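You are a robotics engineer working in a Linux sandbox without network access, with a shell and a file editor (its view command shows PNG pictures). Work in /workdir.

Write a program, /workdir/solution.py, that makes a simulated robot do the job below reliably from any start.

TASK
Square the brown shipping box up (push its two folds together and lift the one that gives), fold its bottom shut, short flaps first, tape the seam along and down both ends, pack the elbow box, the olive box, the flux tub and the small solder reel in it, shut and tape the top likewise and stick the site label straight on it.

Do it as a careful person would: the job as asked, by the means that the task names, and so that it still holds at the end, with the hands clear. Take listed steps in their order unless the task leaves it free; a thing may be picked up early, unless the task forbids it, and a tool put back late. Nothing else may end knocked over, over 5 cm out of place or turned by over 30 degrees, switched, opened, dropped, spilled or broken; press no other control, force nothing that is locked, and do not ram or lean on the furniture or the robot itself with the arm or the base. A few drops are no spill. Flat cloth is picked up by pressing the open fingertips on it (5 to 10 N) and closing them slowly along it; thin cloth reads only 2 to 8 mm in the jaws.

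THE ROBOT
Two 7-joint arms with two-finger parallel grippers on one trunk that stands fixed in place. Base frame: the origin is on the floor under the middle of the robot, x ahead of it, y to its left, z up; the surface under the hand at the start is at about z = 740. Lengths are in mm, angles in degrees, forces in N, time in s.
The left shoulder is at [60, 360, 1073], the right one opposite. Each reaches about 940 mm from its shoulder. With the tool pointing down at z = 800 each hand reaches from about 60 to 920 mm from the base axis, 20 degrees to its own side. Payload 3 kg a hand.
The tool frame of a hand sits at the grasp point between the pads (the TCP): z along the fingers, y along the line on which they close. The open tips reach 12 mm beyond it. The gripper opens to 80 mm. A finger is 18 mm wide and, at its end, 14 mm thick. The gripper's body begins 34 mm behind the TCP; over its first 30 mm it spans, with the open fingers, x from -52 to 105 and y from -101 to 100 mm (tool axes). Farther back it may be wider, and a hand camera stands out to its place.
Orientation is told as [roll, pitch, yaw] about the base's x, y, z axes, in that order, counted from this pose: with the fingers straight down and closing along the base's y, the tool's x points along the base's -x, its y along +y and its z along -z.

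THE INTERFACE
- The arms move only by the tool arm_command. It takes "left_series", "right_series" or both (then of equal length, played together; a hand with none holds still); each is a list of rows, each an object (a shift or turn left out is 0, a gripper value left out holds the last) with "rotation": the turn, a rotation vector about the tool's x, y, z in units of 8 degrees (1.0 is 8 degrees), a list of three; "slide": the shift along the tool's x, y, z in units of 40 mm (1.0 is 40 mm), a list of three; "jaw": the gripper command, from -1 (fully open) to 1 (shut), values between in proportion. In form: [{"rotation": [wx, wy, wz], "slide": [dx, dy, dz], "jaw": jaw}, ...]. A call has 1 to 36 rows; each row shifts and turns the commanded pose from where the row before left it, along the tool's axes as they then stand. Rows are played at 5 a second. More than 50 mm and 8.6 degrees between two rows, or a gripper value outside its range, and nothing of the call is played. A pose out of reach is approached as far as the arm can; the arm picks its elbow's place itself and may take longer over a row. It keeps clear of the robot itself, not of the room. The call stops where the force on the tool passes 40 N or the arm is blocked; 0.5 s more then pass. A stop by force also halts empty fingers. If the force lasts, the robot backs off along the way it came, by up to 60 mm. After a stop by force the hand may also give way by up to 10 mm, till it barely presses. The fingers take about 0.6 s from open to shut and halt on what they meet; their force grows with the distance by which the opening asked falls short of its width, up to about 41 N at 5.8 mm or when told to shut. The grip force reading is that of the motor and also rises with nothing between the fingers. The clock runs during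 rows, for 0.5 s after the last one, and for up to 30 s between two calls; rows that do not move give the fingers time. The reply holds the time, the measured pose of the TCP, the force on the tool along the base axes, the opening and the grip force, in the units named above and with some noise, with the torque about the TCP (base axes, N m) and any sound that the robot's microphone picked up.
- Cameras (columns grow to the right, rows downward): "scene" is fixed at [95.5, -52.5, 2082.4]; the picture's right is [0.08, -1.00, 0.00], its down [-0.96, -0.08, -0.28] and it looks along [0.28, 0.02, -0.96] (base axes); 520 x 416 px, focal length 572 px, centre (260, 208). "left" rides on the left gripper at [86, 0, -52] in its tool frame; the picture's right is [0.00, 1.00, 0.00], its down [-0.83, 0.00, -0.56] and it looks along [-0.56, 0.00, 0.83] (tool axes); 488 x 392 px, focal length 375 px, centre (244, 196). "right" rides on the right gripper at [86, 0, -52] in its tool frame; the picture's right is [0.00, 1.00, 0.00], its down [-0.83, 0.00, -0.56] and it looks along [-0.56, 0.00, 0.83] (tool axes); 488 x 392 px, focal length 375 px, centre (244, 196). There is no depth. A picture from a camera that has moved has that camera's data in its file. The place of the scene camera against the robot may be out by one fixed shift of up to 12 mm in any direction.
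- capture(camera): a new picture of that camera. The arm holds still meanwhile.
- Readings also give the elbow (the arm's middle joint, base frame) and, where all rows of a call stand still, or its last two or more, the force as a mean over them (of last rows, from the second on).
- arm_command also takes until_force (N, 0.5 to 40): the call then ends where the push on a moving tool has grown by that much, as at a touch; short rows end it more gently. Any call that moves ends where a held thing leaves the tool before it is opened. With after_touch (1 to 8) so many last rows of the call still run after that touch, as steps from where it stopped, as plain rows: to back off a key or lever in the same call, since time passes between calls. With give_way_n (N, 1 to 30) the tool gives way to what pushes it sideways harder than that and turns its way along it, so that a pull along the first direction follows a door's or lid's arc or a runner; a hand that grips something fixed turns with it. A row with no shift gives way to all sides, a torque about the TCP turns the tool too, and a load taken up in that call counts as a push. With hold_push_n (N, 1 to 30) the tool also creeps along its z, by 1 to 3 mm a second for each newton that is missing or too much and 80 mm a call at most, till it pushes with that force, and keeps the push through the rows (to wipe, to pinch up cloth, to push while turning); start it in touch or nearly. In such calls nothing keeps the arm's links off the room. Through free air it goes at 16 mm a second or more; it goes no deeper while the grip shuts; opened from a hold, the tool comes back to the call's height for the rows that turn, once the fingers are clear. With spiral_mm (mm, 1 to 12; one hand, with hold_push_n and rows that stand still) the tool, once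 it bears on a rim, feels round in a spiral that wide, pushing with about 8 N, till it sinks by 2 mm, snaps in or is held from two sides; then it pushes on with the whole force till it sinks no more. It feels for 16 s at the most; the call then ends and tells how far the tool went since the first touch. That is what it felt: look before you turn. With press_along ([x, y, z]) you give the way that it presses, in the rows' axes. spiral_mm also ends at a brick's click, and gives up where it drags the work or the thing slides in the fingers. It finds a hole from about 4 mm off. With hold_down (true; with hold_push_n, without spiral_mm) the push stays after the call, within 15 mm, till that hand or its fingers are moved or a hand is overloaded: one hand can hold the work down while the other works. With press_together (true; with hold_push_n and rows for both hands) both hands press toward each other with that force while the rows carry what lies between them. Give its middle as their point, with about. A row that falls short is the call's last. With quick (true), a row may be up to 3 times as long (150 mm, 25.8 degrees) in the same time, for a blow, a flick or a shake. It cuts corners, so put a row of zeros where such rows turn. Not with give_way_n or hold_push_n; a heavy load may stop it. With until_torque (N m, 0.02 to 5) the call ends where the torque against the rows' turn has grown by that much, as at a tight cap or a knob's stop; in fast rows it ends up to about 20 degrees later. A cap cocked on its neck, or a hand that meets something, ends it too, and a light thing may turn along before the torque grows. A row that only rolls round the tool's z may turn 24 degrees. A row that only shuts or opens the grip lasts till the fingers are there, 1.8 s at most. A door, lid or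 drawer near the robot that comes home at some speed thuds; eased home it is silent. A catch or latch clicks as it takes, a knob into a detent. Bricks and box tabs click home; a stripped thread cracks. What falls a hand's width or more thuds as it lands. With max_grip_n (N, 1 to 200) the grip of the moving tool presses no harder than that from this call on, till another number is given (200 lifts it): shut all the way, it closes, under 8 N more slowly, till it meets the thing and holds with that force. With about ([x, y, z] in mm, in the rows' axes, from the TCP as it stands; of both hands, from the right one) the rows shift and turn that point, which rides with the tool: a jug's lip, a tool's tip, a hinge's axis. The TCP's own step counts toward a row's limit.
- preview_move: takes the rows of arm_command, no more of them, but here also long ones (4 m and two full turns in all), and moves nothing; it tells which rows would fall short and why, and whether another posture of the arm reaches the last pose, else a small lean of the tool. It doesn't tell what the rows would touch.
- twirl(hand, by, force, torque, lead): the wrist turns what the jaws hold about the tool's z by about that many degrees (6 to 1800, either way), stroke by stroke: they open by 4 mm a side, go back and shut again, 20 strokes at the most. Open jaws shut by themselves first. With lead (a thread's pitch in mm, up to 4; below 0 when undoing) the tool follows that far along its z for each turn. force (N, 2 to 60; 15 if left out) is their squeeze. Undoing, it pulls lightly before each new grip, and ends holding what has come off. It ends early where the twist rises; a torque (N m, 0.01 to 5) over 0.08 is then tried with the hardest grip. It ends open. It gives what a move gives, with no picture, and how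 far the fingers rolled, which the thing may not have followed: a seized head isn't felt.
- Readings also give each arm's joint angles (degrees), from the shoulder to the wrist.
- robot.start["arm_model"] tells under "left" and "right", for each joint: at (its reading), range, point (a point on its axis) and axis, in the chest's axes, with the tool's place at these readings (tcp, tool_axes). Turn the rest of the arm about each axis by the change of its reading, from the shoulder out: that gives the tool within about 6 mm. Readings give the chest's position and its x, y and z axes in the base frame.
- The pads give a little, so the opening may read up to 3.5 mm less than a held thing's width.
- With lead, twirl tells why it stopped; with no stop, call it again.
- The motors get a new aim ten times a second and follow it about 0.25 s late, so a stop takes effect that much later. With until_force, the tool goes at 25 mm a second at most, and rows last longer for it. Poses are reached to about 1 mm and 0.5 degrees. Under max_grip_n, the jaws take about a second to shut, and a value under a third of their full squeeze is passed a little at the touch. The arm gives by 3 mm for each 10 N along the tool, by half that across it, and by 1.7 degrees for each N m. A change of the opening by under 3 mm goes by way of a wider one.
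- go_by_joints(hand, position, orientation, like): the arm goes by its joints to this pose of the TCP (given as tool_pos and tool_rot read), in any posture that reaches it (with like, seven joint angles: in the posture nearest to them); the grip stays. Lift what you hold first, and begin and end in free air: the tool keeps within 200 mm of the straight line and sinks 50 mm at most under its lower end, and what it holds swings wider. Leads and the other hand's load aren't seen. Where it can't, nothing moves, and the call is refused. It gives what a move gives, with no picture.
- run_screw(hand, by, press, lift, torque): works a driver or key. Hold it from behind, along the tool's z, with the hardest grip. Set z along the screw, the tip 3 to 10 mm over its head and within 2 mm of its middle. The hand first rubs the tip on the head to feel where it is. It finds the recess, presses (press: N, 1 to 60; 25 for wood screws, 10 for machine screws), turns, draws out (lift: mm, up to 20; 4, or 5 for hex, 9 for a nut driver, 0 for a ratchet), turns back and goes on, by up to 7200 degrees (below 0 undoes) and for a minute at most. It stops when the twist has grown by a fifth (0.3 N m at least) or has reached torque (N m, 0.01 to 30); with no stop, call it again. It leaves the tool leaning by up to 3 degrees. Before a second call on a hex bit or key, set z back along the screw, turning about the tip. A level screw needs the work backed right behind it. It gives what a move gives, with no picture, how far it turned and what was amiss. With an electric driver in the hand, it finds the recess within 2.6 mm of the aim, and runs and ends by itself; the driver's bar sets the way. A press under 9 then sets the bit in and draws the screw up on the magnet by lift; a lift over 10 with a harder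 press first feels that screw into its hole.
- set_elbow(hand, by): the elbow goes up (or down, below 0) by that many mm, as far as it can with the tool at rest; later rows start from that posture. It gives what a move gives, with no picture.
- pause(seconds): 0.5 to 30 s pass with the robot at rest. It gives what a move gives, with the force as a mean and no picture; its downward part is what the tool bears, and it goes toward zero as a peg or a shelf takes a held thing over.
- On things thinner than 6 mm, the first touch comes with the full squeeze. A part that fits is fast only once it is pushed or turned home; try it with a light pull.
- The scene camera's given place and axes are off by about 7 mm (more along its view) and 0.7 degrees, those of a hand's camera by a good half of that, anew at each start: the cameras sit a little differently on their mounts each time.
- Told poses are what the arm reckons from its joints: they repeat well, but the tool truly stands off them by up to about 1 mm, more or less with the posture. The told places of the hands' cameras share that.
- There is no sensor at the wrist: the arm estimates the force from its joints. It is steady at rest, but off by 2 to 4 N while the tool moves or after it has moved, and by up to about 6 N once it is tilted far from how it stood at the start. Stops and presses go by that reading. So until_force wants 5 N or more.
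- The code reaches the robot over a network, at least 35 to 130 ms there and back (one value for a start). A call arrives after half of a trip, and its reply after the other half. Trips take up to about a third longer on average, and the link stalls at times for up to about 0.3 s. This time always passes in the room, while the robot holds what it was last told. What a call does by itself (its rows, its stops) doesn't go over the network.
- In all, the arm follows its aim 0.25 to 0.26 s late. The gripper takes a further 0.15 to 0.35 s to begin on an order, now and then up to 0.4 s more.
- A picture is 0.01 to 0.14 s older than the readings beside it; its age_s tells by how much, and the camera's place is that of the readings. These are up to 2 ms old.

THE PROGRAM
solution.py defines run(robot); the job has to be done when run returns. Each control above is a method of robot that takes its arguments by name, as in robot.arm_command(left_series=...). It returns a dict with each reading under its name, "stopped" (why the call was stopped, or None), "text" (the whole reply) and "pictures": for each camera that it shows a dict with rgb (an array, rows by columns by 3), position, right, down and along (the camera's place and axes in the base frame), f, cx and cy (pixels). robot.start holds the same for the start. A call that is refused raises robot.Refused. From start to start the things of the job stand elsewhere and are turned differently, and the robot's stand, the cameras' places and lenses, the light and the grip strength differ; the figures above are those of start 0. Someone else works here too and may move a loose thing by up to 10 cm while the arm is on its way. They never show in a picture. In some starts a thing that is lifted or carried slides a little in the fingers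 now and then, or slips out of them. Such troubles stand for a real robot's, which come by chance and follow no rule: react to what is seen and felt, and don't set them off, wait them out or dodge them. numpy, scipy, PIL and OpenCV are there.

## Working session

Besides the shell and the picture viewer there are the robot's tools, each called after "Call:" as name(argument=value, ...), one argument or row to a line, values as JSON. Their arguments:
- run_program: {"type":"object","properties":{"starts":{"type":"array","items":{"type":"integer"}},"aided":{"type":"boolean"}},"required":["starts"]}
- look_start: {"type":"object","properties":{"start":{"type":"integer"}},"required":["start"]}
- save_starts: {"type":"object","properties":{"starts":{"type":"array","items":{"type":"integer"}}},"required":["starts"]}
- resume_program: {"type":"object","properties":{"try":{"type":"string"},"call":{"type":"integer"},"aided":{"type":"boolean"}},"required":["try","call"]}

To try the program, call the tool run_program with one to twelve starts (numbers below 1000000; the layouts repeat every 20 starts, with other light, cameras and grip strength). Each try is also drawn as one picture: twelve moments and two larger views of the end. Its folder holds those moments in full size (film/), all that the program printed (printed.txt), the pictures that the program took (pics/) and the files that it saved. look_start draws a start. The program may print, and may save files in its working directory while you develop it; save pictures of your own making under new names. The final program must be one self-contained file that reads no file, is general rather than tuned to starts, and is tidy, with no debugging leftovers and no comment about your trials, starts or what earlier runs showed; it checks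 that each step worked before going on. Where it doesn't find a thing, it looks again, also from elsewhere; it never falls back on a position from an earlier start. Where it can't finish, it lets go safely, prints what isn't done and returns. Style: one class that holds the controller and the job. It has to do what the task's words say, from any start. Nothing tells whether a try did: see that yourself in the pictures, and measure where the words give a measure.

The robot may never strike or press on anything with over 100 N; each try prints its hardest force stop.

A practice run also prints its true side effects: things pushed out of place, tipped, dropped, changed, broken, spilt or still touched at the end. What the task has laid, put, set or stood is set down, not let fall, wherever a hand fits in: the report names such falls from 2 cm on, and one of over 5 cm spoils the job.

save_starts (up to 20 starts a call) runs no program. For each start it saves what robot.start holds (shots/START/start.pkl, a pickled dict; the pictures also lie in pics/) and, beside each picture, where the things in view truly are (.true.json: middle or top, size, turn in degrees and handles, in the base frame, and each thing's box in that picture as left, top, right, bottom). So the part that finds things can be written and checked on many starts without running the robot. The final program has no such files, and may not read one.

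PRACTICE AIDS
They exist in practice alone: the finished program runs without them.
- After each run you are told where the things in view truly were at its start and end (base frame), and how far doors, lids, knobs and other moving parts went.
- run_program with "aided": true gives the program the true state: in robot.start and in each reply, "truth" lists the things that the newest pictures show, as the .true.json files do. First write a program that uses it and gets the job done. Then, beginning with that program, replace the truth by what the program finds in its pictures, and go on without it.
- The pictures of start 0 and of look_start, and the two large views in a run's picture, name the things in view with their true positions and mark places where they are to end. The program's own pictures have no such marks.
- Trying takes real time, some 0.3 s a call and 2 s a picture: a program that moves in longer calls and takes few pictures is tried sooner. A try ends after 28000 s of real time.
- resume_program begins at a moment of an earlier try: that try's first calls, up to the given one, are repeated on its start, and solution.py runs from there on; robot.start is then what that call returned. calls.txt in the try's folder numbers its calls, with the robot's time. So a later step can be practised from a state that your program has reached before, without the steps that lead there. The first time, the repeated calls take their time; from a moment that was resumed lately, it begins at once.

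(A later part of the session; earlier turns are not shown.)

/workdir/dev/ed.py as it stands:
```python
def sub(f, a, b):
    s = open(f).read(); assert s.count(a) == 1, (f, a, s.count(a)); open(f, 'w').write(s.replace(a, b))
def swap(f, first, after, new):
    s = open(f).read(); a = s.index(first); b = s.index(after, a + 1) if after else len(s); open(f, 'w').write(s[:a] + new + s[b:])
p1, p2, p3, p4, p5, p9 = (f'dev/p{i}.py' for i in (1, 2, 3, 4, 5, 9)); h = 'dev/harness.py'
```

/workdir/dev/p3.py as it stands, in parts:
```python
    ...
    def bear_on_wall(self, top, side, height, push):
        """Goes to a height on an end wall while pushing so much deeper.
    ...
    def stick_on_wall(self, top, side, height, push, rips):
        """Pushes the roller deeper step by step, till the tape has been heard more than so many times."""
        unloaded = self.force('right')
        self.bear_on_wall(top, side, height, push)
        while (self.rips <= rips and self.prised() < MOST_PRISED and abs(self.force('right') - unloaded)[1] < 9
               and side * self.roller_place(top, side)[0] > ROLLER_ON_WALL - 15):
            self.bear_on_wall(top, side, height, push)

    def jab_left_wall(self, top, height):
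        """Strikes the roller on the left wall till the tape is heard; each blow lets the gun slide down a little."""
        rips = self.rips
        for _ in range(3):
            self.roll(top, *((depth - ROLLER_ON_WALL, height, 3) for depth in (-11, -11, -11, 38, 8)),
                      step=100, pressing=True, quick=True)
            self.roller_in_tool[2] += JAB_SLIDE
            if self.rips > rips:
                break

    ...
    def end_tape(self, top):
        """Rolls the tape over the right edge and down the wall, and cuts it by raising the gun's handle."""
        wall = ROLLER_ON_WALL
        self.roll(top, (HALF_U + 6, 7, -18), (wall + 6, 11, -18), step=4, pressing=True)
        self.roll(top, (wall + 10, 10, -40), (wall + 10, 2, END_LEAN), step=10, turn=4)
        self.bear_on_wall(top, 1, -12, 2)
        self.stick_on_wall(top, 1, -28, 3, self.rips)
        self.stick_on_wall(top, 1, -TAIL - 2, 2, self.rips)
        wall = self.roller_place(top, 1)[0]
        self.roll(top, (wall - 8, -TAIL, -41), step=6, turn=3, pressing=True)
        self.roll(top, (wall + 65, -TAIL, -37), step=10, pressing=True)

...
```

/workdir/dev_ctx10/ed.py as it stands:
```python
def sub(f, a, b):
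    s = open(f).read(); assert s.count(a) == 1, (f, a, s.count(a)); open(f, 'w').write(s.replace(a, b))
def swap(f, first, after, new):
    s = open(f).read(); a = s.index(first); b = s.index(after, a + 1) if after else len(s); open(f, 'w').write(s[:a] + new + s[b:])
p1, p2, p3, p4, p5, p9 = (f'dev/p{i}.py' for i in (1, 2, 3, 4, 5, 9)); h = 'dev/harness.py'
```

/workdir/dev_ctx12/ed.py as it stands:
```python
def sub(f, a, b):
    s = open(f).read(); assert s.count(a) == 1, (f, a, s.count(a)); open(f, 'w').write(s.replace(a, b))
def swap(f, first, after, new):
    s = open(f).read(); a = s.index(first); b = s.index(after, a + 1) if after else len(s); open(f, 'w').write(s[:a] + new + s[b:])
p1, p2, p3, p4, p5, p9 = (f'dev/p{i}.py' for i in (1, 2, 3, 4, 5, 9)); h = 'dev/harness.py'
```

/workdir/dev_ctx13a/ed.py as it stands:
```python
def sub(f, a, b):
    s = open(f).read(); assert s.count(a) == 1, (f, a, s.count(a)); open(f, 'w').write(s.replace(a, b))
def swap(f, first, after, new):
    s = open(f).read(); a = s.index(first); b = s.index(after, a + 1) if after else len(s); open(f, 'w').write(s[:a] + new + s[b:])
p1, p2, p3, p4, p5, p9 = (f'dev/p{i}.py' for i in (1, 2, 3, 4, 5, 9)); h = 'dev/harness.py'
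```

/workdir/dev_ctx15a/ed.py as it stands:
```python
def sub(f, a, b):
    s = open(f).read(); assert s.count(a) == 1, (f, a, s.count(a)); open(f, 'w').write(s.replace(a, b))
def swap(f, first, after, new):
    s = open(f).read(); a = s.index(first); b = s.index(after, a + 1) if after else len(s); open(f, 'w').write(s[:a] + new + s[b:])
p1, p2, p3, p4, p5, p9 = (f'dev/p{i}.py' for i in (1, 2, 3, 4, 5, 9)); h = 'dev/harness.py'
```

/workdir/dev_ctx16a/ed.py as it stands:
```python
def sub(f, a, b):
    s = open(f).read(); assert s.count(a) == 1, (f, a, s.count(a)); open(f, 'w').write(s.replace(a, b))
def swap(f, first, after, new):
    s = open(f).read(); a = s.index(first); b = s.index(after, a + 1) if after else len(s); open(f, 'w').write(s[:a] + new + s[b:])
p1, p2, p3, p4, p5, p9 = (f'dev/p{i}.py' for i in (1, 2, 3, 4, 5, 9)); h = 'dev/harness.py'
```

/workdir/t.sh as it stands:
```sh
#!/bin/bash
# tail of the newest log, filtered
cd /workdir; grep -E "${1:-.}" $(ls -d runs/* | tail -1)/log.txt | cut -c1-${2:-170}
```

```bash
cd /workdir && cat > /tmp/e.py <<'E'
exec(open('dev/ed.py').read())
sub(p3, """        self.bear_on_wall(top, 1, -12, 2)
        self.stick_on_wall(top, 1, -28, 3, self.rips)
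""", """        rips = self.rips
        self.bear_on_wall(top, 1, -12, 2)
        self.stick_on_wall(top, 1, -28, 3, rips)
""")
E
python3 /tmp/e.py; sed -n '144,153p' runs/140_start197/calls.txt | tr '\n' ';'; ./b.sh 4 140_start197 4
```

```text
144 351.9 s arm_command;145 354.1 s arm_command;146 356.1 s arm_command;147 360.8 s arm_command;148 362.5 s go_by_joints;149 368.4 s arm_command;150 369.6 s go_by_joints;151 373.7 s arm_command;152 373.8 s capture;153 377.5 s arm_command;runs/140_start197/state4.pkl call 87
```

Call:
resume_program(
  try="140_start197",
  call=150,
)

```text
start 197: the program ran to its end; ended at 497 s after 46 calls; force stops 1, the hardest at 40 N; side effects: none; picture: runs/142_start197/film.png
truly, at the start (base frame, mm): elbow box middle [359.0, 72.0, 764.0], turned 91.0 degrees; brown shipping box inside top [400.0, -135.0, 828.0], turned -90.0 degrees; olive box middle [448.0, 170.0, 760.0], turned 91.0 degrees; flux tub middle [358.0, 172.0, 764.0], turned 91.0 degrees; small solder reel middle [449.0, 68.0, 759.0], turned 91.0 degrees; site label middle [589.0, 90.0, 815.0], turned -90.0 degrees; label feeder middle [615.0, 90.0, 777.0], turned -90.0 degrees; shipping box leaflet middle [815.0, -220.0, 873.0], turned -90.0 degrees; brown shipping box back top flap middle [539.0, -305.0, 752.0], turned to 0.0 degrees (shut 90.0, open 0.0); brown shipping box front top flap middle [539.0, -135.0, 742.0], turned to 0.0 degrees (shut 90.0, open 0.0); brown shipping box left top flap middle [535.0, -100.0, 749.0], turned to 0.0 degrees (shut 90.0, open 0.0); brown shipping box back wall middle [445.0, -305.0, 752.0], turned to 178.0 degrees (shut 90.0, open 0.0); brown shipping box left wall middle [445.0, -100.0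, 749.0], turned to 2.0 degrees (shut 90.0, open 0.0); order tray middle [404.0, 117.0, 746.0], turned 91.0 degrees; brown shipping box back bottom flap middle [351.0, -305.0, 752.0], turned to 0.0 degrees (shut 90.0, open 0.0); brown shipping box front bottom flap middle [351.0, -135.0, 742.0], turned to 0.0 degrees (shut 90.0, open 0.0)
truly, at the end (base frame, mm): brown shipping box middle [401.0, -152.0, 876.0], turned -94.0 degrees; elbow box middle [359.0, 72.0, 764.0], turned 91.0 degrees; brown shipping box inside top [488.0, -158.0, 921.0], turned -94.0 degrees; olive box middle [448.0, 170.0, 760.0], turned 91.0 degrees; flux tub middle [358.0, 172.0, 764.0], turned 91.0 degrees; small solder reel middle [449.0, 68.0, 759.0], turned 91.0 degrees; site label middle [589.0, 90.0, 815.0], turned -90.0 degrees; brown shipping box right bottom flap middle [482.0, -234.0, 923.0], turned to 90.2 degrees (shut 90.0, open 0.0); brown shipping box right wall middle [480.0, -277.0, 876.0], turned to 91.3 degrees (shut 90.0, open 0.0); red tape gun middle [464.0, -537.0, 769.0], turned 0.0 degrees; brown shipping box front bottom flap middle [444.0, -155.0, 927.0], turned to 90.3 degrees (shut 90.0, open 0.0); brown shipping box back bottom flap middle [532.0, -156.0, 927.0], turned to 90.2 degrees (shut 90.0, open 0.0); brown shipping box right top flap middle [480.0, -277.0, 787.0], turned to 0.0 degrees (shut 90.0, open 0.0); brown shipping box left wall middle [496.0, -34.0, 876.0], turned to 91.3 degrees (shut 90.0, open 0.0); brown shipping box left bottom flap middle [494.0, -77.0, 923.0], turned to 90.5 degrees (shut 90.0, open 0.0); order tray middle [404.0, 117.0, 746.0], turned 91.0 degrees
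truly, parts that move: brown shipping box back top flap turns from 90 (shut) to 0 (open) degrees: 0 at the start, -0.7 to 1.1 on the way, 0.9 at the end; brown shipping box front top flap turns from 90 (shut) to 0 (open) degrees: 0 at the start, 0 to 3.5 on the way, 1.3 at the end; brown shipping box left top flap turns from 90 (shut) to 0 (open) degrees: 0 at the start, 0 to 0 on the way, -0 at the end; brown shipping box back wall turns from 90 (shut) to 0 (open) degrees: 178 at the start, 48.7 to 178 on the way, 88.7 at the end; brown shipping box left wall turns from 90 (shut) to 0 (open) degrees: 2 at the start, 2 to 131.3 on the way, 91.3 at the end; brown shipping box back bottom flap turns from 90 (shut) to 0 (open) degrees: 0 at the start, 0 to 90.3 on the way, 90.2 at the end; brown shipping box front bottom flap turns from 90 (shut) to 0 (open) degrees: 0 at the start, 0 to 90.3 on the way, 90.3 at the end; brown shipping box left bottom flap turns from 90 (shut) to 0 (open) degrees: 0 at the start, 0 to 149.4 on the way, 90.5 at the end
DONE
```

```bash
cd /workdir && ./t.sh 'found|STOP|heard|TROUBLE|reach' 170 | head -30
```

```text
[89] found box [ 488.6 -152.6   -3.5] 1
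[95] found tape gun [ 481.3 -454.   251.7] 4
[96 travel:353] right hand out of reach, approached as far as the arm can: row 36 (row 36: joint 2, 7 at its end (1 is at the shoulder); short by 3.0 mm and 8.0 degrees)
[97 travel:359] right hand out of reach, approached as far as the arm can: row 8 (row 8: joint 2, 7 at its end (1 is at the shoulder); short by 35.0 mm and 1.0 degrees)
[104 travel:353] right hand out of reach, approached as far as the arm can: row 9 (row 9: joint 2, 7 at its end (1 is at the shoulder); short by 3.0 mm and 7.0 degrees)
[105 travel:359] right hand out of reach, approached as far as the arm can: row 2 (row 2: joint 2, 7 at its end (1 is at the shoulder); short by 3.0 mm and 6.0 degrees)
[113] found tape gun [ 434.  -522.2  299.2] 0
[121] found tape gun [ 466.7 -535.1    0.6] 0
[123] found box [ 489.7 -152.3   -3.6] 1
[132] found tape gun [ 466.7 -535.2    0.4] 0
```

```bash
cd /workdir; cat b.sh; ls; wc -l dev/p*.py; ls runs | tail -5
```

```text
#!/bin/bash
# ./b.sh final | ./b.sh [LAST] [run_dir_prefix stage]   (V=1 for forces)
cd /workdir; cat dev/p[1-9].py > solution.py
[ "$1" = final ] && exit
S=None
if [ -n "$2" ]; then f=runs/$2/state$3.pkl; S="'$(base64 -w0 $f)'"; python3 -c "import pickle;print('$f call',pickle.load(open('$f','rb'))[1])"; fi
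{ echo "LAST=${1:-99}; VERBOSE=${V:-0}; STATE=$S"; cat dev/harness.py; [ -n "$X" ] && cat $X; } >> solution.py
python3 -m py_compile solution.py
__pycache__
b.sh
crop.py
dev
dev_ctx10
dev_ctx12
dev_ctx13a
dev_ctx14a
dev_ctx14b
dev_ctx15a
dev_ctx16a
dev_ctx9
mk.sh
mont.py
pics
runs
shots
solution.py
start0
t.sh
v
  725 dev/p1.py
  210 dev/p2.py
  475 dev/p3.py
  150 dev/p4.py
   71 dev/p5.py
   47 dev/p9.py
 1678 total
140_start196
140_start197
140_start198
141_start198
142_start197
```

```bash
cd /workdir; sed -n 1,380p dev/p1.py
```

```text
"""Sets up a shipping box, packs it, tapes it shut and labels it.

Lengths are in mm and angles in degrees. A pose is a pair (position, axes). A place on the table is
[x, y, yaw]. At the box, v points across it away from the robot and u along its seam to the right.
"""
import math

import cv2
import numpy as np
from scipy.ndimage import map_coordinates
from scipy.optimize import minimize
from scipy.spatial.transform import Rotation

HANDS = ('left', 'right')
UP = np.array([0.0, 0.0, 1.0])
FINGERS_DOWN = np.diag([-1.0, 1.0, -1.0])
SHOULDER = {'left': (60, 360), 'right': (60, -360)}
HOME = {'left': (450, 300, 1150), 'right': (450, -500, 1150)}
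PLAIN_POSTURE = [0, -15, 0, 130, 0, 60, 0]
ELBOW_BACK = [92, 37, -27, 94, -32, 69, -60]
ELBOW_WIDE = [70, -55, -100, 135, -70, 55, -150]
CLAMPING = {'left': [-40, 45, 75, 135, 125, 35, -80], 'right': [-30, 10, 0, 145, 75, 90, -45]}
REACHING_AHEAD = [30, 10, 15, 120, -90, 40, -150]
CAMERA_IN_TOOL = (86, 0, -52)
FINGERTIP_DEPTH = 101.7
# Where to look from, in turn: so far ahead of, to the left of and farther from where a thing is expected.
VIEWS = ((0, 0, 0), (0, 0, 120), (-60, 0, 0), (60, 0, 0), (0, 60, 0), (0, -60, 0),
         (-110, 0, 120), (110, 0, 120), (0, 150, 120), (0, -150, 120))
TABLE = 740.0
TABLE_TINT = (-0.13, -0.18)
SAFE_HEIGHT = 1120.0
ATTEMPTS = 6

LONG, SHORT, WALL, FLAP, CARD = 240.0, 170.0, 101.0, 86.0, 3.5
HALF_U, HALF_V = LONG / 2 + CARD, SHORT / 2 + CARD
RIM_INVERTED, RIM_UPRIGHT = TABLE + FLAP + WALL, TABLE + CARD + WALL
TOP_INVERTED, TOP_UPRIGHT = RIM_INVERTED + 2, RIM_UPRIGHT + 1
SPREAD = -22.0
# For each quarter turn of the box: its bottom flaps, the spot (v, z) of the end walls that the fingers hold, the
# angle by which the cameras first stand out towards the robot, the tools' first and last lean, and their opening.
TURNS = {1: ((0, 0), (-10, 52), 60, (28, 28), 50),
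         2: ((90, 90), (-52, 15), 60, (28, 28), 50),
         3: ((90, 90), (-40, 60), 90, (10, 39), 36)}

# The gun as it lies: x towards its nose, z up, from the middle of its outline.
GUN_LEVEL = 769.0
GUN_GRIP = (-127.0, -17.5, 0.0)
GUN_CORE = (33.0, 9.0, 27.0)
GUN_ROLLER = (141.0, -50.0, 0.0)
GUN_REACH = GUN_ROLLER[0] - GUN_GRIP[0]
ROLLER_RADIUS = 12.6
ROLLER_ON_WALL = HALF_U + ROLLER_RADIUS
GUN_HANGING = np.array([[0.0, 0.0, 1.0], [0.0, -1.0, 0.0], [1.0, 0.0, 0.0]])
GUN_IN_LINE = 66.0
# The ways in which it can rest: rolled about its handle, and with its nose raised, by these angles.
FACE_UP, FACE_DOWN, ON_ROLL, ON_ROLLER, ON_NOSE = GUN_RESTS = (0, 0), (180, 0), (-90, 22), (90, 7), (-90, -48)
NEAREST_GRIP = 312.0
TAIL = 45.0
END_LEAN = -82.0
WEAK_GRIP, FEEBLE_GRIP, JAB_SLIDE = 31.0, 25.0, 3.0
PADS_GIVE, GAP_PER_DEGREE, MOST_PRISED = 1.8, 0.36, 18.0

TRAY_FLOOR, TRAY_RIM = 744.0, 752.0
# name: length, width, height, what marks its top, place across the box, the item that it stands on
ITEMS = {
    'elbow box': (76, 48, 40, 'blue', 40, None),
    'olive box': (54, 40, 32, 'yellow', -32, None),
    'flux tub': (52, 52, 40, 'red', 33, 'elbow box'),
    'small solder reel': (52, 52, 30, 'hole', -29, 'olive box'),
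}
REEL_HOLE = 13.0
LABEL_LENGTH, LABEL_WIDTH, LABEL_LEVEL, LABEL_ACROSS = 114.0, 76.0, 815.0, -43.0


class Trouble(Exception):
    """A step did not go as it should."""


class NotFound(Trouble):
    """A thing showed in none of the pictures."""


def vec(*values):
    return np.array(values, float)


def sind(angle):
    return math.sin(math.radians(angle))


def cosd(angle):
    return math.cos(math.radians(angle))


def wrap(angle, period=360):
    return (angle + period / 2) % period - period / 2


def turned(axis, angle):
    return Rotation.from_rotvec(np.asarray(axis, float) * math.radians(angle)).as_matrix()


def tool_axes(along, camera_side):
    """The axes of a tool whose fingers point one way while its camera stands out to another."""
    z = along / np.linalg.norm(along)
    x = camera_side - (camera_side @ z) * z
    x = x / np.linalg.norm(x)
    return np.column_stack([x, np.cross(z, x), z])


def touching(point, axes, spot):
    """The pose that brings a spot of the tool to a point."""
    return point - axes @ vec(*spot), axes


def shifted(pose, shift):
    return pose[0] + shift, pose[1]


def box_frame(place, height):
    """The middle of a place at some height, with its directions u and v."""
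    v = vec(cosd(place[2]), sind(place[2]), 0)
    return vec(place[0], place[1], height), np.cross(v, UP), v


def block(xs, ys, zs):
    return np.array([(x, y, z) for x in xs for y in ys for z in zs], float)


def drum(x, y, radius, zs):
    return np.array([(x + radius * cosd(a), y + radius * sind(a), z) for a in range(0, 360, 15) for z in zs])


def ring(x, y, radius, half_width, zs):
    return [drum(x + radius * cosd(a), y + radius * sind(a), half_width, zs) for a in range(0, 360, 20)]


def carton(quarters, bottom, top):
    """The squared box on the table as a shape.

    It has been rolled away from the robot by so many quarter turns from upright; bottom and top
    are the angles by which its (short, long) flaps are folded in.
    """
    plates = []
    for reach, span, order, kind in ((HALF_U, HALF_V, [1, 0, 2], 0), (HALF_V, HALF_U, [0, 1, 2], 1)):
        for side in (1, -1):
            plates.append(block([side * reach], [-span, span], [-WALL / 2, WALL / 2])[:, order])
            for end, angle in ((-1, bottom[kind]), (1, top[kind])):
                hinge = WALL / 2 + CARD * sind(angle)
                edges = ((reach, hinge), (reach - FLAP * sind(angle), hinge + FLAP * cosd(angle)))
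                plates.append(np.array([(side * a, b, end * z) for a, z in edges
                                        for b in (4 - span, span - 4)])[:, order])
    plates = np.array(plates) @ turned((0, 1, 0), 90 * quarters).T
    return {'brown': list(plates + UP * (TABLE - plates[..., 2].min()))}


def item_top(name, size=None):
    length, width, height = size or ITEMS[name][:3]
    colour, z = ITEMS[name][3], [TRAY_FLOOR + height]
    if colour == 'hole':
        return {colour: [drum(0, 0, REEL_HOLE / 2, z)], 'glossy green': ring(0, 0, REEL_HOLE, 2, z)}
    if length == width:
        return {colour: [drum(0, 0, width / 2, z)]}
    ends = [-length / 2, length / 2]
    return {colour: [block(ends, [1, width / 2], z)], 'white': [block(ends, [-width / 2, 1], z)]}


def item_body(length, width, zs):
    return drum(0, 0, width / 2, zs) if length == width else block(*vec(-1, 1) * [[length], [width]] / 2, zs)


def tumbled_item(length, width, height):
    x, y, z = vec(-1, 1) * length / 2, vec(-1, 1) * width / 2, [TABLE + height / 2]
    margin = [block(side * (x[1] + vec(10, 22)), y, z) for side in (1, -1)]
    margin += [block(x, side * (y[1] + vec(10, 22)), z) for side in (1, -1)]
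    return {'foreign': [item_body(length, width, [TABLE, TABLE + height])], 'bare': margin}


def label_sheet(level):
    return {'white': [block([-LABEL_LENGTH / 2, LABEL_LENGTH / 2], [-LABEL_WIDTH / 2, LABEL_WIDTH / 2], [level])]}


def outline(corners, place):
    return ((corners @ turned(UP, place[2]).T)[:, :2] + place[:2]).astype(np.float32)


def depth_in(corners, point):
    """How deep a point lies within an outline; below 0 outside."""
    return cv2.pointPolygonTest(cv2.convexHull(corners), (float(point[0]), float(point[1])), True)


def hand_underside(gap):
    return np.vstack([block([-31, 31], np.linspace(-101, 101, 9), [-34]), block([-52], [-17, 17], [-45, -62, -80]),
                      block([45, 65, 85, 105], [-20, 20], [-37]), block([-9, 9], [-gap / 2 - 14, gap / 2 + 14], [12])])


def resting(points, rest):
    """Points of the gun as they stand when it rests on the table in one of its ways."""
    axes = turned((0, 1, 0), -rest[1]) @ turned((1, 0, 0), rest[0])
    return points @ axes.T + UP * (TABLE - (GUN_BODY @ axes.T)[:, 2].min())


def fallen_gun(rest):
    handle, spine = (resting(block([-153, -46], *section), rest) for section in (([-28, -7], [-15, 15]), ([-17], [0])))
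    beside = {'not red': [np.vstack([spine + (0, side * aside, 0) for aside in (25, 31)]) for side in (1, -1)]}
    if rest == FACE_DOWN:
        core = drum(33, 9, 35, [-25])
        return {'red': [handle, resting(core[core[:, 1] > 22], rest)], **beside,
                'roll': [resting(piece, rest) for piece in ring(33, 9, 47, 6, [-25]) if piece[:, 1].min() > 20]}
    roll = resting(GUN_ROLL, rest)
    ahead, _, above = (roll - roll.mean(0)).T
    showing = (above > 15) & ((ahead > -15) | (rest != ON_NOSE))
    return {'red': [handle], 'tape': [roll[showing], resting(drum(141, -50, 11, [-22, 22]), rest)], **beside}


GUN_ROLL = drum(33, 9, 55, [-29, 28])
GUN_BODY = np.vstack([GUN_ROLL, block([-153, -90], [-28, -7], [0]), drum(141, -50, 13, [0])[::3]])
# A shape names, for each colour, the convex pieces that show it.
FLAT_BOX = {'brown': [block([-136, 136], [-205, 205], [TABLE + 8])]}
LABEL_ON_FEEDER = {**label_sheet(LABEL_LEVEL), 'dark': [block([62, 80], [-50, 50], [812])]
                   + [block([-15, 62], [side * 43, side * 54], [812]) for side in (1, -1)]}
LYING_GUN = {'red': [drum(33, 9, 38, [797]), block([-153, -24], [-28, -7], [754, 785])],
             'roll': ring(33, 9, 47, 6, [794])}
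GUN_SHAPES = [LYING_GUN] + [fallen_gun(rest) for rest in GUN_RESTS[1:]]


class Packer:
    def __init__(self, robot):
        self.robot = robot
        self.readings = {}
        self.rips = 0
        self.note(robot.start)
        self.aim = {hand: self.pose(hand) for hand in HANDS}
        self.mount_error = {hand: np.zeros(3) for hand in HANDS}
        self.sight_error = {hand: np.zeros(2) for hand in HANDS}
        self.colour_cast = {hand: np.zeros(2) for hand in HANDS}
        self.view = None
        self.box = None
        self.gun = None
        self.gun_rest = None
        self.gun_home = None
        self.gun_berth = None
        self.elbow_room = None
        self.label = None
        self.items = {}
        self.dropped = set()
        self.placed = set()
        self.lying_place = None
        self.work_place = None
        self.roller_in_tool = None
        self.gun_in_tool = None
        self.core_size = None
        self.core_depth = None
        self.handle_width = None
        self.release = None
        self.lost_at = None

    # ---------------------------------------------------------------- moving

    def note(self, reply):
        self.readings.update(reply)
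        self.rips += sum(line.count('rip') for line in reply['text'].splitlines() if line.startswith('heard'))
        return reply

    def pose(self, hand):
        turn = Rotation.from_euler('xyz', self.readings[hand + '_tool_rot'], degrees=True).as_matrix()
        return vec(*self.readings[hand + '_tool_pos']), turn @ FINGERS_DOWN

    def force(self, hand):
        return vec(*self.readings[hand + '_ft_force'])

    def opening(self, hand):
        return self.readings[hand + '_finger_gap']

    def pause(self, seconds):
        self.note(self.robot.pause(seconds=seconds))

    def grip(self, hand, gap, squeeze=200):
        rows = [{'jaw': 1 - gap / 40}] + [{}] * 3
        for _ in range(2):
            if not self.note(self.robot.arm_command(**{hand + '_series': rows}, max_grip_n=squeeze))['stopped']:
                break

    def rows_through(self, ways, step, turn):
        """Rows that lead each hand from its commanded pose through its list of poses, in step."""
        rows = {hand: [] for hand in ways}
        at = {hand: self.aim[hand] for hand in ways}
        for k in range(max(map(len, ways.values()))):
            goals = {hand: way[min(k, len(way) - 1)] for hand, way in ways.items()}
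            shifts = {hand: goals[hand][0] - at[hand][0] for hand in ways}
            turns = {hand: Rotation.from_matrix(at[hand][1].T @ goals[hand][1]).as_rotvec() for hand in ways}
            count = math.ceil(max([0.5] + [np.linalg.norm(shifts[hand]) / step for hand in ways]
                                  + [math.degrees(np.linalg.norm(turns[hand])) / turn for hand in ways]))
            for hand in ways:
                for i in range(count):
                    axes = at[hand][1] @ Rotation.from_rotvec(turns[hand] * i / count).as_matrix()
                    rows[hand].append({'slide': (axes.T @ shifts[hand] / count / 40).tolist(),
                                       'rotation': (np.degrees(turns[hand]) / count / 8).tolist()})
            at = goals
        return rows

    def attempt(self, left=None, right=None, step=45, turn=8, gap=None, pressing=False, **options):
        """Moves through lists of poses and tells whether the hands got to the end.

        A hand that is pressing goes on from its commanded pose, a free one from its measured pose.
        """
        ways = {hand: way for hand, way in zip(HANDS, (left, right)) if way}
        if not pressing:
            self.aim.update({hand: self.pose(hand) for hand in ways})
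        rows = self.rows_through(ways, step, turn)
        if gap is not None:
            for series in rows.values():
                series[0]['jaw'] = 1 - gap / 40
        for first in range(0, max(map(len, rows.values())), 36):
            part = {hand + '_series': series[first:first + 36] for hand, series in rows.items()}
            reply = self.note(self.robot.arm_command(**part, **options))
            if reply['stopped'] or 'out of reach' in reply['text']:
                self.aim.update({hand: self.pose(hand) for hand in ways})
                if 'left the tool' in (reply['stopped'] or ''):
                    self.lost_at = self.pose('left' if 'left hand' in reply['stopped'] else 'right')[0]
                    raise Trouble('what was held slipped out of the fingers')
                return False
        self.aim.update({hand: way[-1] for hand, way in ways.items()})
        return True

    def move(self, *ways, **options):
        if not self.attempt(*ways, **options):
            raise Trouble(self.readings['stopped'] or 'a pose was out of reach')

    def move_both(self, pairs, **options):
        self.move([pair[0] for pair in pairs], [pair[1] for pair in pairs], **options)

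    @staticmethod
    def tilt_and_yaw(axes, near):
        """Splits an orientation into a tilt and a yaw, which is counted within half a turn of a given one."""
        hinge = np.cross(-UP, axes[:, 2])
        size = np.linalg.norm(hinge)
        tilt = hinge / max(size, 1e-9) * math.atan2(size, -axes[2, 2])
        level = Rotation.from_rotvec(-tilt).as_matrix() @ axes @ FINGERS_DOWN
        return np.append(tilt, near + wrap(math.degrees(math.atan2(level[1, 0], level[0, 0])) - near))

    def way_over(self, hand, goal, height):
        """Up to a height, across while the wrist turns the way that it can, and down to a pose."""
        sense = 1 if hand == 'left' else -1
        rolled = sense * (self.readings[hand + '_joint angles'][6] - 30)
        ends = [np.concatenate([position[:2], [max(position[2], height)], self.tilt_and_yaw(axes, near)])
                for (position, axes), near in ((self.pose(hand), rolled), (goal, -sense * 75))]
        return [(at[:3], Rotation.from_rotvec(at[3:6]).as_matrix() @ turned(UP, at[6]) @ FINGERS_DOWN)
                for at in np.linspace(*ends, 7)] + [goal]

    def travel(self, left=None, right=None, height=SAFE_HEIGHT, gap=None):
        goals = {hand: goal for hand, goal in zip(HANDS, (left, right)) if goal}
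        if self.attempt(**{hand: self.way_over(hand, goal, height) for hand, goal in goals.items()}, gap=gap):
            return
        if self.readings['stopped']:
            raise Trouble(self.readings['stopped'])
        for hand, goal in goals.items():
            way = self.way_over(hand, goal, height)
            if self.attempt(**{hand: way}):
                continue
            self.swing(hand, way[-2])
            self.move(**{hand: [goal]})

    def swing(self, hand, pose, **options):
        orientation = Rotation.from_matrix(pose[1] @ FINGERS_DOWN).as_euler('xyz', degrees=True)
        try:
            self.note(self.robot.go_by_joints(hand=hand, position=pose[0].tolist(),
                                              orientation=orientation.tolist(), **options))
        except self.robot.Refused as refusal:
            raise Trouble(f'the {hand} hand found no way: {refusal}') from refusal

    def reach(self, hand, pose, posture):
        """Takes a hand to a pose in free air, if it can with its arm in a certain posture."""
        try:
            self.swing(hand, pose, like=posture)
        except Trouble:
            self.travel(**{hand: pose})

    @staticmethod
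    def outward_lean(hand, position, within, share=1):
```

```bash
cd /workdir; sed -n 381,725p dev/p1.py
```

```text
        """The turn that leans a hand outwards within some distance of its shoulder, which the elbow needs."""
        outwards = np.append(position[:2] - SHOULDER[hand], 0)
        distance = np.linalg.norm(outwards)
        return turned(np.cross(UP, outwards / distance), np.clip((within - distance) / 5, 0, 16) * share)

    def raise_elbow(self, hand, height):
        missing = height - self.readings[hand + '_elbow'][2]
        if missing > 20:
            self.note(self.robot.set_elbow(hand=hand, by=missing))

    def unwind(self, hand):
        """Brings an arm whose shoulder or elbow has wound up back into its plain posture."""
        joints = self.readings[hand + '_joint angles']
        if max(abs(joints[0]), abs(joints[2]), 2 * abs(joints[4])) > 60:
            self.reach(hand, self.pose(hand), PLAIN_POSTURE)

    def go_home(self, *hands):
        self.travel(**{hand: (vec(*HOME[hand]), FINGERS_DOWN) for hand in hands or HANDS})
        for hand in hands or HANDS:
            self.unwind(hand)

    def withdraw(self, step=15, **shifts):
        """Shifts hands from where they stand, as far as they get."""
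        self.attempt(**{hand: [shifted(self.pose(hand), shift)] for hand, shift in shifts.items()}, step=step)

    def let_go(self):
        """Puts down what the hands hold, lifts them from wherever a step left them and takes them home."""
        if self.release:
            self.release()
            self.release = None
        self.withdraw(**{hand: UP * np.clip(SAFE_HEIGHT - self.pose(hand)[0][2], 0, 200) for hand in HANDS})
        for hand in HANDS:
            self.go_home(hand)
            self.swing(hand, self.pose(hand), like=PLAIN_POSTURE)

    # ---------------------------------------------------------------- seeing

    def calibrate(self, hand, pictures):
        """Reads a camera's colour cast off the table and its mounting error off the open fingertips."""
        rgb = cv2.GaussianBlur(pictures[-1]['rgb'], (0, 0), 1.2) + 4.0
        red, blue = np.log(rgb[..., 0] / rgb[..., 1]), np.log(rgb[..., 2] / rgb[..., 1])
        tints = np.stack([red, blue], 2)[(red < 0.1) & (blue > -0.45) & (rgb[..., 1] > 60) & (rgb.max(2) < 250)]
        table = np.median(tints[tints.sum(1) <= np.percentile(tints.sum(1), 25)], 0)
        for _ in range(3):
            table = np.median(tints[np.linalg.norm(tints - table, axis=1) < 0.09], 0)
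        self.colour_cast[hand] = table - TABLE_TINT
        bright = np.max([cv2.GaussianBlur(picture['rgb'], (0, 0), 0.8).max(2) for picture in pictures], 0)[270:]
        pads = []
        for corner in (bright[:, :160], bright[:, :-161:-1]):
            dark = (corner < np.median(corner[75:95, 55:75]) + 18).astype(np.uint8)
            parts = cv2.connectedComponents(cv2.morphologyEx(dark, cv2.MORPH_OPEN, np.ones((3, 3))))[1]
            rows, columns = np.nonzero(parts == np.median(parts[75:95, 55:75]))
            if not len(rows) or rows.min() == 0 or columns.max() > 135:
                return
            pads.append((columns.max(), rows.min() + 270))
        (left_reach, left_top), (right_reach, right_top) = pads
        if abs(left_top - right_top) < 7:
            focal, middle_x, middle_y = (pictures[-1][key] for key in ('f', 'cx', 'cy'))
            depth = focal * 80 / (2 * middle_x - left_reach - right_reach - 1)
            self.mount_error[hand] = vec((right_reach - left_reach) / 2 * depth / focal,
                                         32.2 - ((left_top + right_top) / 2 - middle_y) * depth / focal,
                                         FINGERTIP_DEPTH - depth)

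    def capture(self, hand):
        return self.robot.capture(camera=hand)['pictures'][hand]

    def develop(self, hand, picture):
        """A picture with its camera's corrected place and, for each colour, how surely each pixel has it."""
        axes = np.column_stack([picture[key] for key in ('right', 'down', 'along')])
        gains = np.exp(-np.insert(self.colour_cast[hand], 1, 0))
        rgb = np.minimum((cv2.GaussianBlur(picture['rgb'], (0, 0), 0.8) + 4.0) * gains, 259 * gains.min())
        red, blue = np.log(rgb[..., 0] / rgb[..., 1]), np.log(rgb[..., 2] / rgb[..., 1])
        value = rgb.max(2) / np.percentile(rgb.max(2), 99.5)

        def surely(*margins):
            return np.clip(np.min(margins, 0), -1, 1).astype(np.float32)

        plain = 4 - np.hypot(red, blue) / 0.07
        colours = {
            'brown': surely((red - 0.06) / 0.08, (-0.27 - blue) / 0.07, (0.85 - red) / 0.1),
            'tape': surely((red - 0.15) / 0.08, (-0.56 - blue) / 0.08, (0.9 - red) / 0.1),
            'table': surely((-0.02 - red) / 0.05, (-0.06 - blue) / 0.05, (red + 0.4) / 0.1),
            'red': surely((red - 0.25) / 0.15, (red + blue - 0.15) / 0.15, (blue + 0.4) / 0.1),
            'blue': surely((blue - red - 0.25) / 0.12, blue / 0.05, (value - 0.6) / 0.1),
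            'yellow': surely((-0.1 - blue) / 0.08, (0.04 - 0.25 * blue - red) / 0.06, (red + 0.11) / 0.05,
                             (value - 0.6) / 0.1),
            'hole': surely((0.58 - value / cv2.morphologyEx(value, cv2.MORPH_CLOSE, np.ones((25, 25)))) / 0.15),
            'glossy green': surely(np.maximum(-0.08 - red, value - 0.8) / 0.1, (value - 0.13) / 0.05),
            'dark': surely((0.62 - value) / 0.1, plain),
            'white': surely((value - 0.6) / 0.38, plain),
        }
        glaring_tape = surely((value - 0.88) / 0.06, (red - 0.02) / 0.04, (-0.08 - blue) / 0.06, (0.85 - red) / 0.1)
        colours['roll'] = np.maximum(colours['brown'], glaring_tape)
        for name in ('blue', 'yellow', 'white', 'tape'):
            colours[name] = cv2.morphologyEx(colours[name], cv2.MORPH_CLOSE, np.ones((7, 7)))
        foreign = surely(-colours['table'], -colours['brown'], (value - 0.3) / 0.1)
        colours['foreign'] = np.maximum(foreign, colours['yellow'])
        colours['bare'] = np.maximum(colours['table'], np.minimum(-foreign, 0))
        colours['not red'] = -colours['red']
        offset = self.mount_error[hand] - np.append(self.sight_error[hand], 0) * FINGERTIP_DEPTH
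        return {'position': vec(*picture['position']) + axes @ offset, 'axes': axes, 'focal': picture['f'],
                'middle': vec(picture['cx'], picture['cy']) - 0.5 - self.sight_error[hand] * picture['f'],
                'colours': colours, 'warmth': red - blue, 'brightness': np.log(rgb[..., 1])}

    def look(self, hand):
        self.view = self.develop(hand, self.capture(hand))
        return self.view

    @staticmethod
    def viewpoint(hand, point, distance, slant=19, around=0):
        """The pose from which a hand's camera sees a point, from the side of that arm's shoulder or around it."""
        azimuth = around + math.degrees(math.atan2(point[1] - SHOULDER[hand][1], point[0] - SHOULDER[hand][0]))
        axes = turned(UP, azimuth) @ turned((0, 1, 0), 15) @ FINGERS_DOWN
        sight = turned(UP, azimuth) @ vec(sind(slant), 0, -cosd(slant))
        return touching(point - sight * distance, axes, CAMERA_IN_TOOL)

    def look_from(self, hand, viewpoint):
        """Looks from a viewpoint, or from as near to it as the hand gets."""
        try:
            self.travel(**{hand: viewpoint}, height=min(SAFE_HEIGHT, viewpoint[0][2] + 80), gap=80)
        except Trouble:
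            if self.readings['stopped']:
                raise
        return self.look(hand)

    @staticmethod
    def pixels(view, points):
        seen = (points - view['position']) @ view['axes']
        return view['middle'] + view['focal'] * seen[..., :2] / np.maximum(seen[..., 2:], 1)

    def sample(self, layer, points):
        """The values of a layer of the last picture at some points in space; 0 outside of the picture."""
        return map_coordinates(layer, self.pixels(self.view, points).T[::-1], order=1)

    @staticmethod
    def on_level(view, pixels, level):
        rays = np.column_stack([(pixels - view['middle']) / view['focal'], np.ones(len(pixels))]) @ view['axes'].T
        return view['position'] + rays * ((level - view['position'][2]) / np.minimum(rays[:, 2:], -0.05))

    def overlap(self, view, shape, origin, axes):
        """The sum of a picture's agreement with a shape over the shape's pixels, and their number."""
        total = count = 0
        for colour, pieces in shape.items():
            mask = np.zeros(view['colours'][colour].shape, np.uint8)
            for piece in pieces:
                corners = np.clip(self.pixels(view, piece @ axes.T + origin), -4000, 4000)
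                cv2.fillConvexPoly(mask, cv2.convexHull(np.round(corners * 16).astype(np.int32)), 1, shift=4)
            area = cv2.countNonZero(mask)
            total += cv2.mean(view['colours'][colour], mask)[0] * area
            count += area
        return total, count

    def agreement(self, view, shape, place):
        return self.overlap(view, shape, vec(place[0], place[1], 0), turned(UP, place[2]))

    @staticmethod
    def climb(gain, start, steps):
        for scale in (1.0, 0.4):
            simplex = np.vstack([start, start + np.diag(steps) * scale])
            start = minimize(lambda x: -gain(x), start, method='Nelder-Mead',
                             options={'initial_simplex': simplex, 'xatol': 0.1, 'fatol': 1e9, 'maxfev': 150}).x
        return start

    def fit(self, view, shape, guess):
        """The place near a guess where a shape agrees best with a picture, and how well (1 at best)."""
        place = self.climb(lambda p: self.agreement(view, shape, p)[0], vec(*guess), (8, 8, 5))
        total, count = self.agreement(view, shape, place)
        return place, total / max(count, 50)

    def spot(self, view, shape, yaws, least=0.6):
        """Searches a whole picture for a shape, from the patches that have its first piece's colour and size."""
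        colour, pieces = next(iter(shape.items()))
        single = colour != 'brown'
        corners = pieces[0] if single else np.vstack(pieces)
        size = cv2.contourArea(cv2.convexHull(corners[:, :2].astype(np.float32)))
        level, middle = corners[:, 2].max(), corners.mean(0)
        mask = (view['colours'][colour] > (0.6 if colour == 'white' else 0)).astype(np.uint8)
        mask = cv2.morphologyEx(mask, cv2.MORPH_OPEN, np.ones((3, 3)))
        best, quality = None, least
        for border in cv2.findContours(mask, cv2.RETR_LIST, cv2.CHAIN_APPROX_SIMPLE)[0]:
            patch = cv2.convexHull(self.on_level(view, border[:, 0], level)[:, :2].astype(np.float32))
            cut_off = border.min() == 0 or (border[:, 0] >= vec(*mask.shape[::-1]) - 1).any()
            if (single and cut_off) or not 0.45 < cv2.contourArea(patch) / size < (1.9 if single else 4):
                continue
            centre = vec(*cv2.minAreaRect(patch)[0], 0)
            guesses = [np.append((centre - turned(UP, yaw) @ middle)[:2], yaw) for yaw in yaws]
            place, match = self.fit(view, shape, max(guesses, key=lambda p: self.agreement(view, shape, p)[0]))
            if match > quality and all(self.agreement(view, dict([part]), place)[0] > 0 for part in shape.items()):
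                best, quality = place, match
        return best

    def recognise(self, view, shapes, yaws):
        """The place of a thing in a picture, if it shows there, and which of some shapes fits it best."""
        spotted = [self.spot(view, shape, yaws) for shape in shapes]
        first = next((place for place in spotted if place is not None), None)
        if first is None:
            return None, None
        places = [self.fit(view, shape, first if place is None else place)[0] for shape, place in zip(shapes, spotted)]
        best = int(np.argmax([self.agreement(view, *pair)[0] for pair in zip(shapes, places)]))
        return places[best], best

    def find(self, name, hand, shapes, guess, distance, yaws, slant=19):
        """Looks at where a thing is expected, and round about if it is not there, and recognises it."""
        target = vec(guess[0], guess[1], max(piece[:, 2].max() for pieces in shapes[0].values() for piece in pieces))
        for _ in range(4):
            for ahead, aside, farther in VIEWS:
                pose = self.viewpoint(hand, target + vec(ahead, aside, 0), distance + farther, slant)
                place, which = self.recognise(self.look_from(hand, pose), shapes, yaws)
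                if place is not None and math.dist(place[:2], target[:2]) > 0.12 * distance:
                    target[:2] = place[:2]
                    break
                if place is not None and not farther:
                    return place, which
            else:
                break
        raise NotFound(f'the {name} was not found')

    def still_there(self, hand, shape, place):
        """A last look before the fingers go down, since someone may have moved the thing."""
        view = self.look(hand)
        total, count = self.agreement(view, shape, place)
        seen, match = self.fit(view, shape, place)
        gained = self.agreement(view, shape, seen)[0] - total
        return match > 0 and (gained < 0.04 * count or math.dist(seen[:2], place[:2]) < 12)

    def find_box(self, *shapes, distance=370):
        """Finds the box and tells which of some shapes it has."""
        self.box, which = self.find('box', 'right', shapes, self.box, distance, range(-40, 41, 10))
        return which

    def expect_box(self, *shapes):
        if self.find_box(*shapes):
            raise Trouble('the box does not look as it should')

    def find_gun(self):
        guess, self.lost_at = self.gun if self.lost_at is None else self.lost_at, None
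        self.gun, which = self.find('tape gun', 'right', GUN_SHAPES, guess, 420, range(0, 360, 8))
        self.gun[2], self.gun_rest = wrap(self.gun[2]), GUN_RESTS[which]

    def find_item(self, name):
        """Finds an item by its top or, if it has tumbled in a fall, by its outline. Returns its size and shape."""
        def find_as(shapes):
            self.items[name], which = self.find(name, 'left', list(shapes.values()), self.items[name], 280,
                                                range(0, 360, 15), 6)
            return list(shapes.items())[which]

        length, width, height = ITEMS[name][:3]
        sizes = ((length, width, height), (length, height, width), (width, height, length))
        printed = sizes[:2] if name in self.dropped and length > width else sizes[:1]
        try:
            return find_as({size: item_top(name, size) for size in printed})
        except NotFound:
            if name not in self.dropped:
                raise
        return find_as({size: tumbled_item(*size) for size in sizes})

    def find_label(self):
        self.label = self.find('label', 'left', [LABEL_ON_FEEDER], self.label, 330, range(-40, 41, 10), 12)[0]

    def align_camera(self, hand, shape, place, level, around):
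        """Finds how a camera is tilted on its mount: seen from two sides, a thing must lie at one place."""
        point = vec(place[0], place[1], level)
        places, levers = [], []
        for angle in (0, around):
            view = self.look_from(hand, self.viewpoint(hand, point, 380, 22, angle))
            seen, match = self.fit(view, shape, place)
            if match < 0.5:
                return
            axes, distance = view['axes'], np.linalg.norm(point - view['position'])
            places.append(seen[:2])
            levers.append((distance - FINGERTIP_DEPTH) * (axes - np.outer(axes[:, 2], axes[2] / axes[2, 2]))[:2, :2])
        if abs(np.linalg.det(levers[0] - levers[1])) > 250 ** 2:
            tilt = np.linalg.solve(levers[0] - levers[1], places[1] - places[0])
            if np.linalg.norm(tilt) < math.radians(2):
                self.sight_error[hand] += tilt

    def align_cameras(self):
        self.find_gun()
        self.gun_home = self.gun_berth = self.gun
        self.align_camera('right', LYING_GUN, self.gun, 797, 130)
        self.go_home('right')
        self.find_label()
        self.align_camera('left', LABEL_ON_FEEDER, self.label, LABEL_LEVEL, -130)

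    def survey(self):
        """Looks the table over, and chooses where to lay the squared box and where to work on it."""
        axes = turned((0, 1, 0), 15) @ FINGERS_DOWN
        sought = {'box': (FLAT_BOX, range(-40, 41, 10)), 'tape gun': (LYING_GUN, range(-60, 61, 8)),
                  'label': (LABEL_ON_FEEDER, range(-40, 41, 10))}
        sought.update({name: (item_top(name), range(0, 360, 15)) for name in ITEMS})
        rounds = (((330, 150), (330, -470)), ((440, 260), (380, -230)), ((470, 40), (480, -480)),
                  ((330, 330), (520, -230)), ((380, 40), (400, -650)))
        pictures = {hand: [self.robot.start['pictures'][hand]] for hand in HANDS}
        found, edges = {}, []
        for number, cameras in enumerate(rounds):
            self.travel(*(touching(vec(x, y, 1270), axes, CAMERA_IN_TOOL) for x, y in cameras), gap=80)
            for hand in HANDS:
                pictures[hand].append(self.capture(hand))
                self.calibrate(hand, pictures[hand])
                view = self.develop(hand, pictures[hand][-1])
                if number == 0:
                    rows = np.nonzero((view['colours']['table'][:, 120:-120] > 0).mean(1) > 0.3)[0]
                    edges += [self.on_level(view, np.array([[view['middle'][0], row]]), TABLE)[0, 0] for row in rows[:1]]
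                for name, (shape, yaws) in sought.items():
                    if name not in found and (hand == 'right') == (name in ('box', 'tape gun')):
                        place = self.spot(view, shape, yaws)
                        if place is not None:
                            found[name] = place
            if number and len(found) > 3 and all(name in found or name in ITEMS for name in sought):
                break
        else:
            raise Trouble('not found: ' + ', '.join(name for name in sought if name not in found))
        self.box, self.gun, self.label = found['box'], found['tape gun'], found['label']
        among_items = np.median([found[name] for name in ITEMS if name in found], 0)
        for name in ITEMS:
            if name in found and math.dist(found[name][:2], among_items[:2]) < 140:
                self.items[name] = found[name]
            else:
                self.items[name] = among_items
                self.find_item(name)
        self.align_cameras()
        nearest = outline(FLAT_BOX['brown'][0], self.box)[:, 0].min()
        x = max([490.0] + [min(edge, nearest) + 115 for edge in edges])
        beside = [place[1] - 65 for place in self.items.values()]
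        beside += [corner[1] for corner in self.feeder_outline() if corner[0] < x + 180]
        y = float(np.clip(min(beside) - HALF_U - 35, -200, -160))
        self.work_place = vec(x, y, 0)

    def feeder_outline(self):
        return outline(block(np.linspace(-57, 86, 6), [-60, 60], [0]), self.label)

    def box_obstacle(self, spread=0):
        corners = block([-HALF_V - spread, HALF_V + spread], [-HALF_U, HALF_U], [0])
        return outline(corners, self.box), RIM_UPRIGHT + FLAP

    def obstacles(self, but=None):
        """The things to the left of the box, each as an outline with the height of its top."""
        things = [(outline(item_body(*ITEMS[name][:2], [0]), place), TRAY_FLOOR + ITEMS[name][2])
                  for name, place in self.items.items() if name != but]
        return things + [(self.feeder_outline(), LABEL_LEVEL)]

    @staticmethod
    def clearance(pose, gap, obstacles):
        points = hand_underside(gap) @ pose[1].T + pose[0]
        return min(max(point[2] - top, -depth_in(corners, point)) for corners, top in obstacles for point in points)
```

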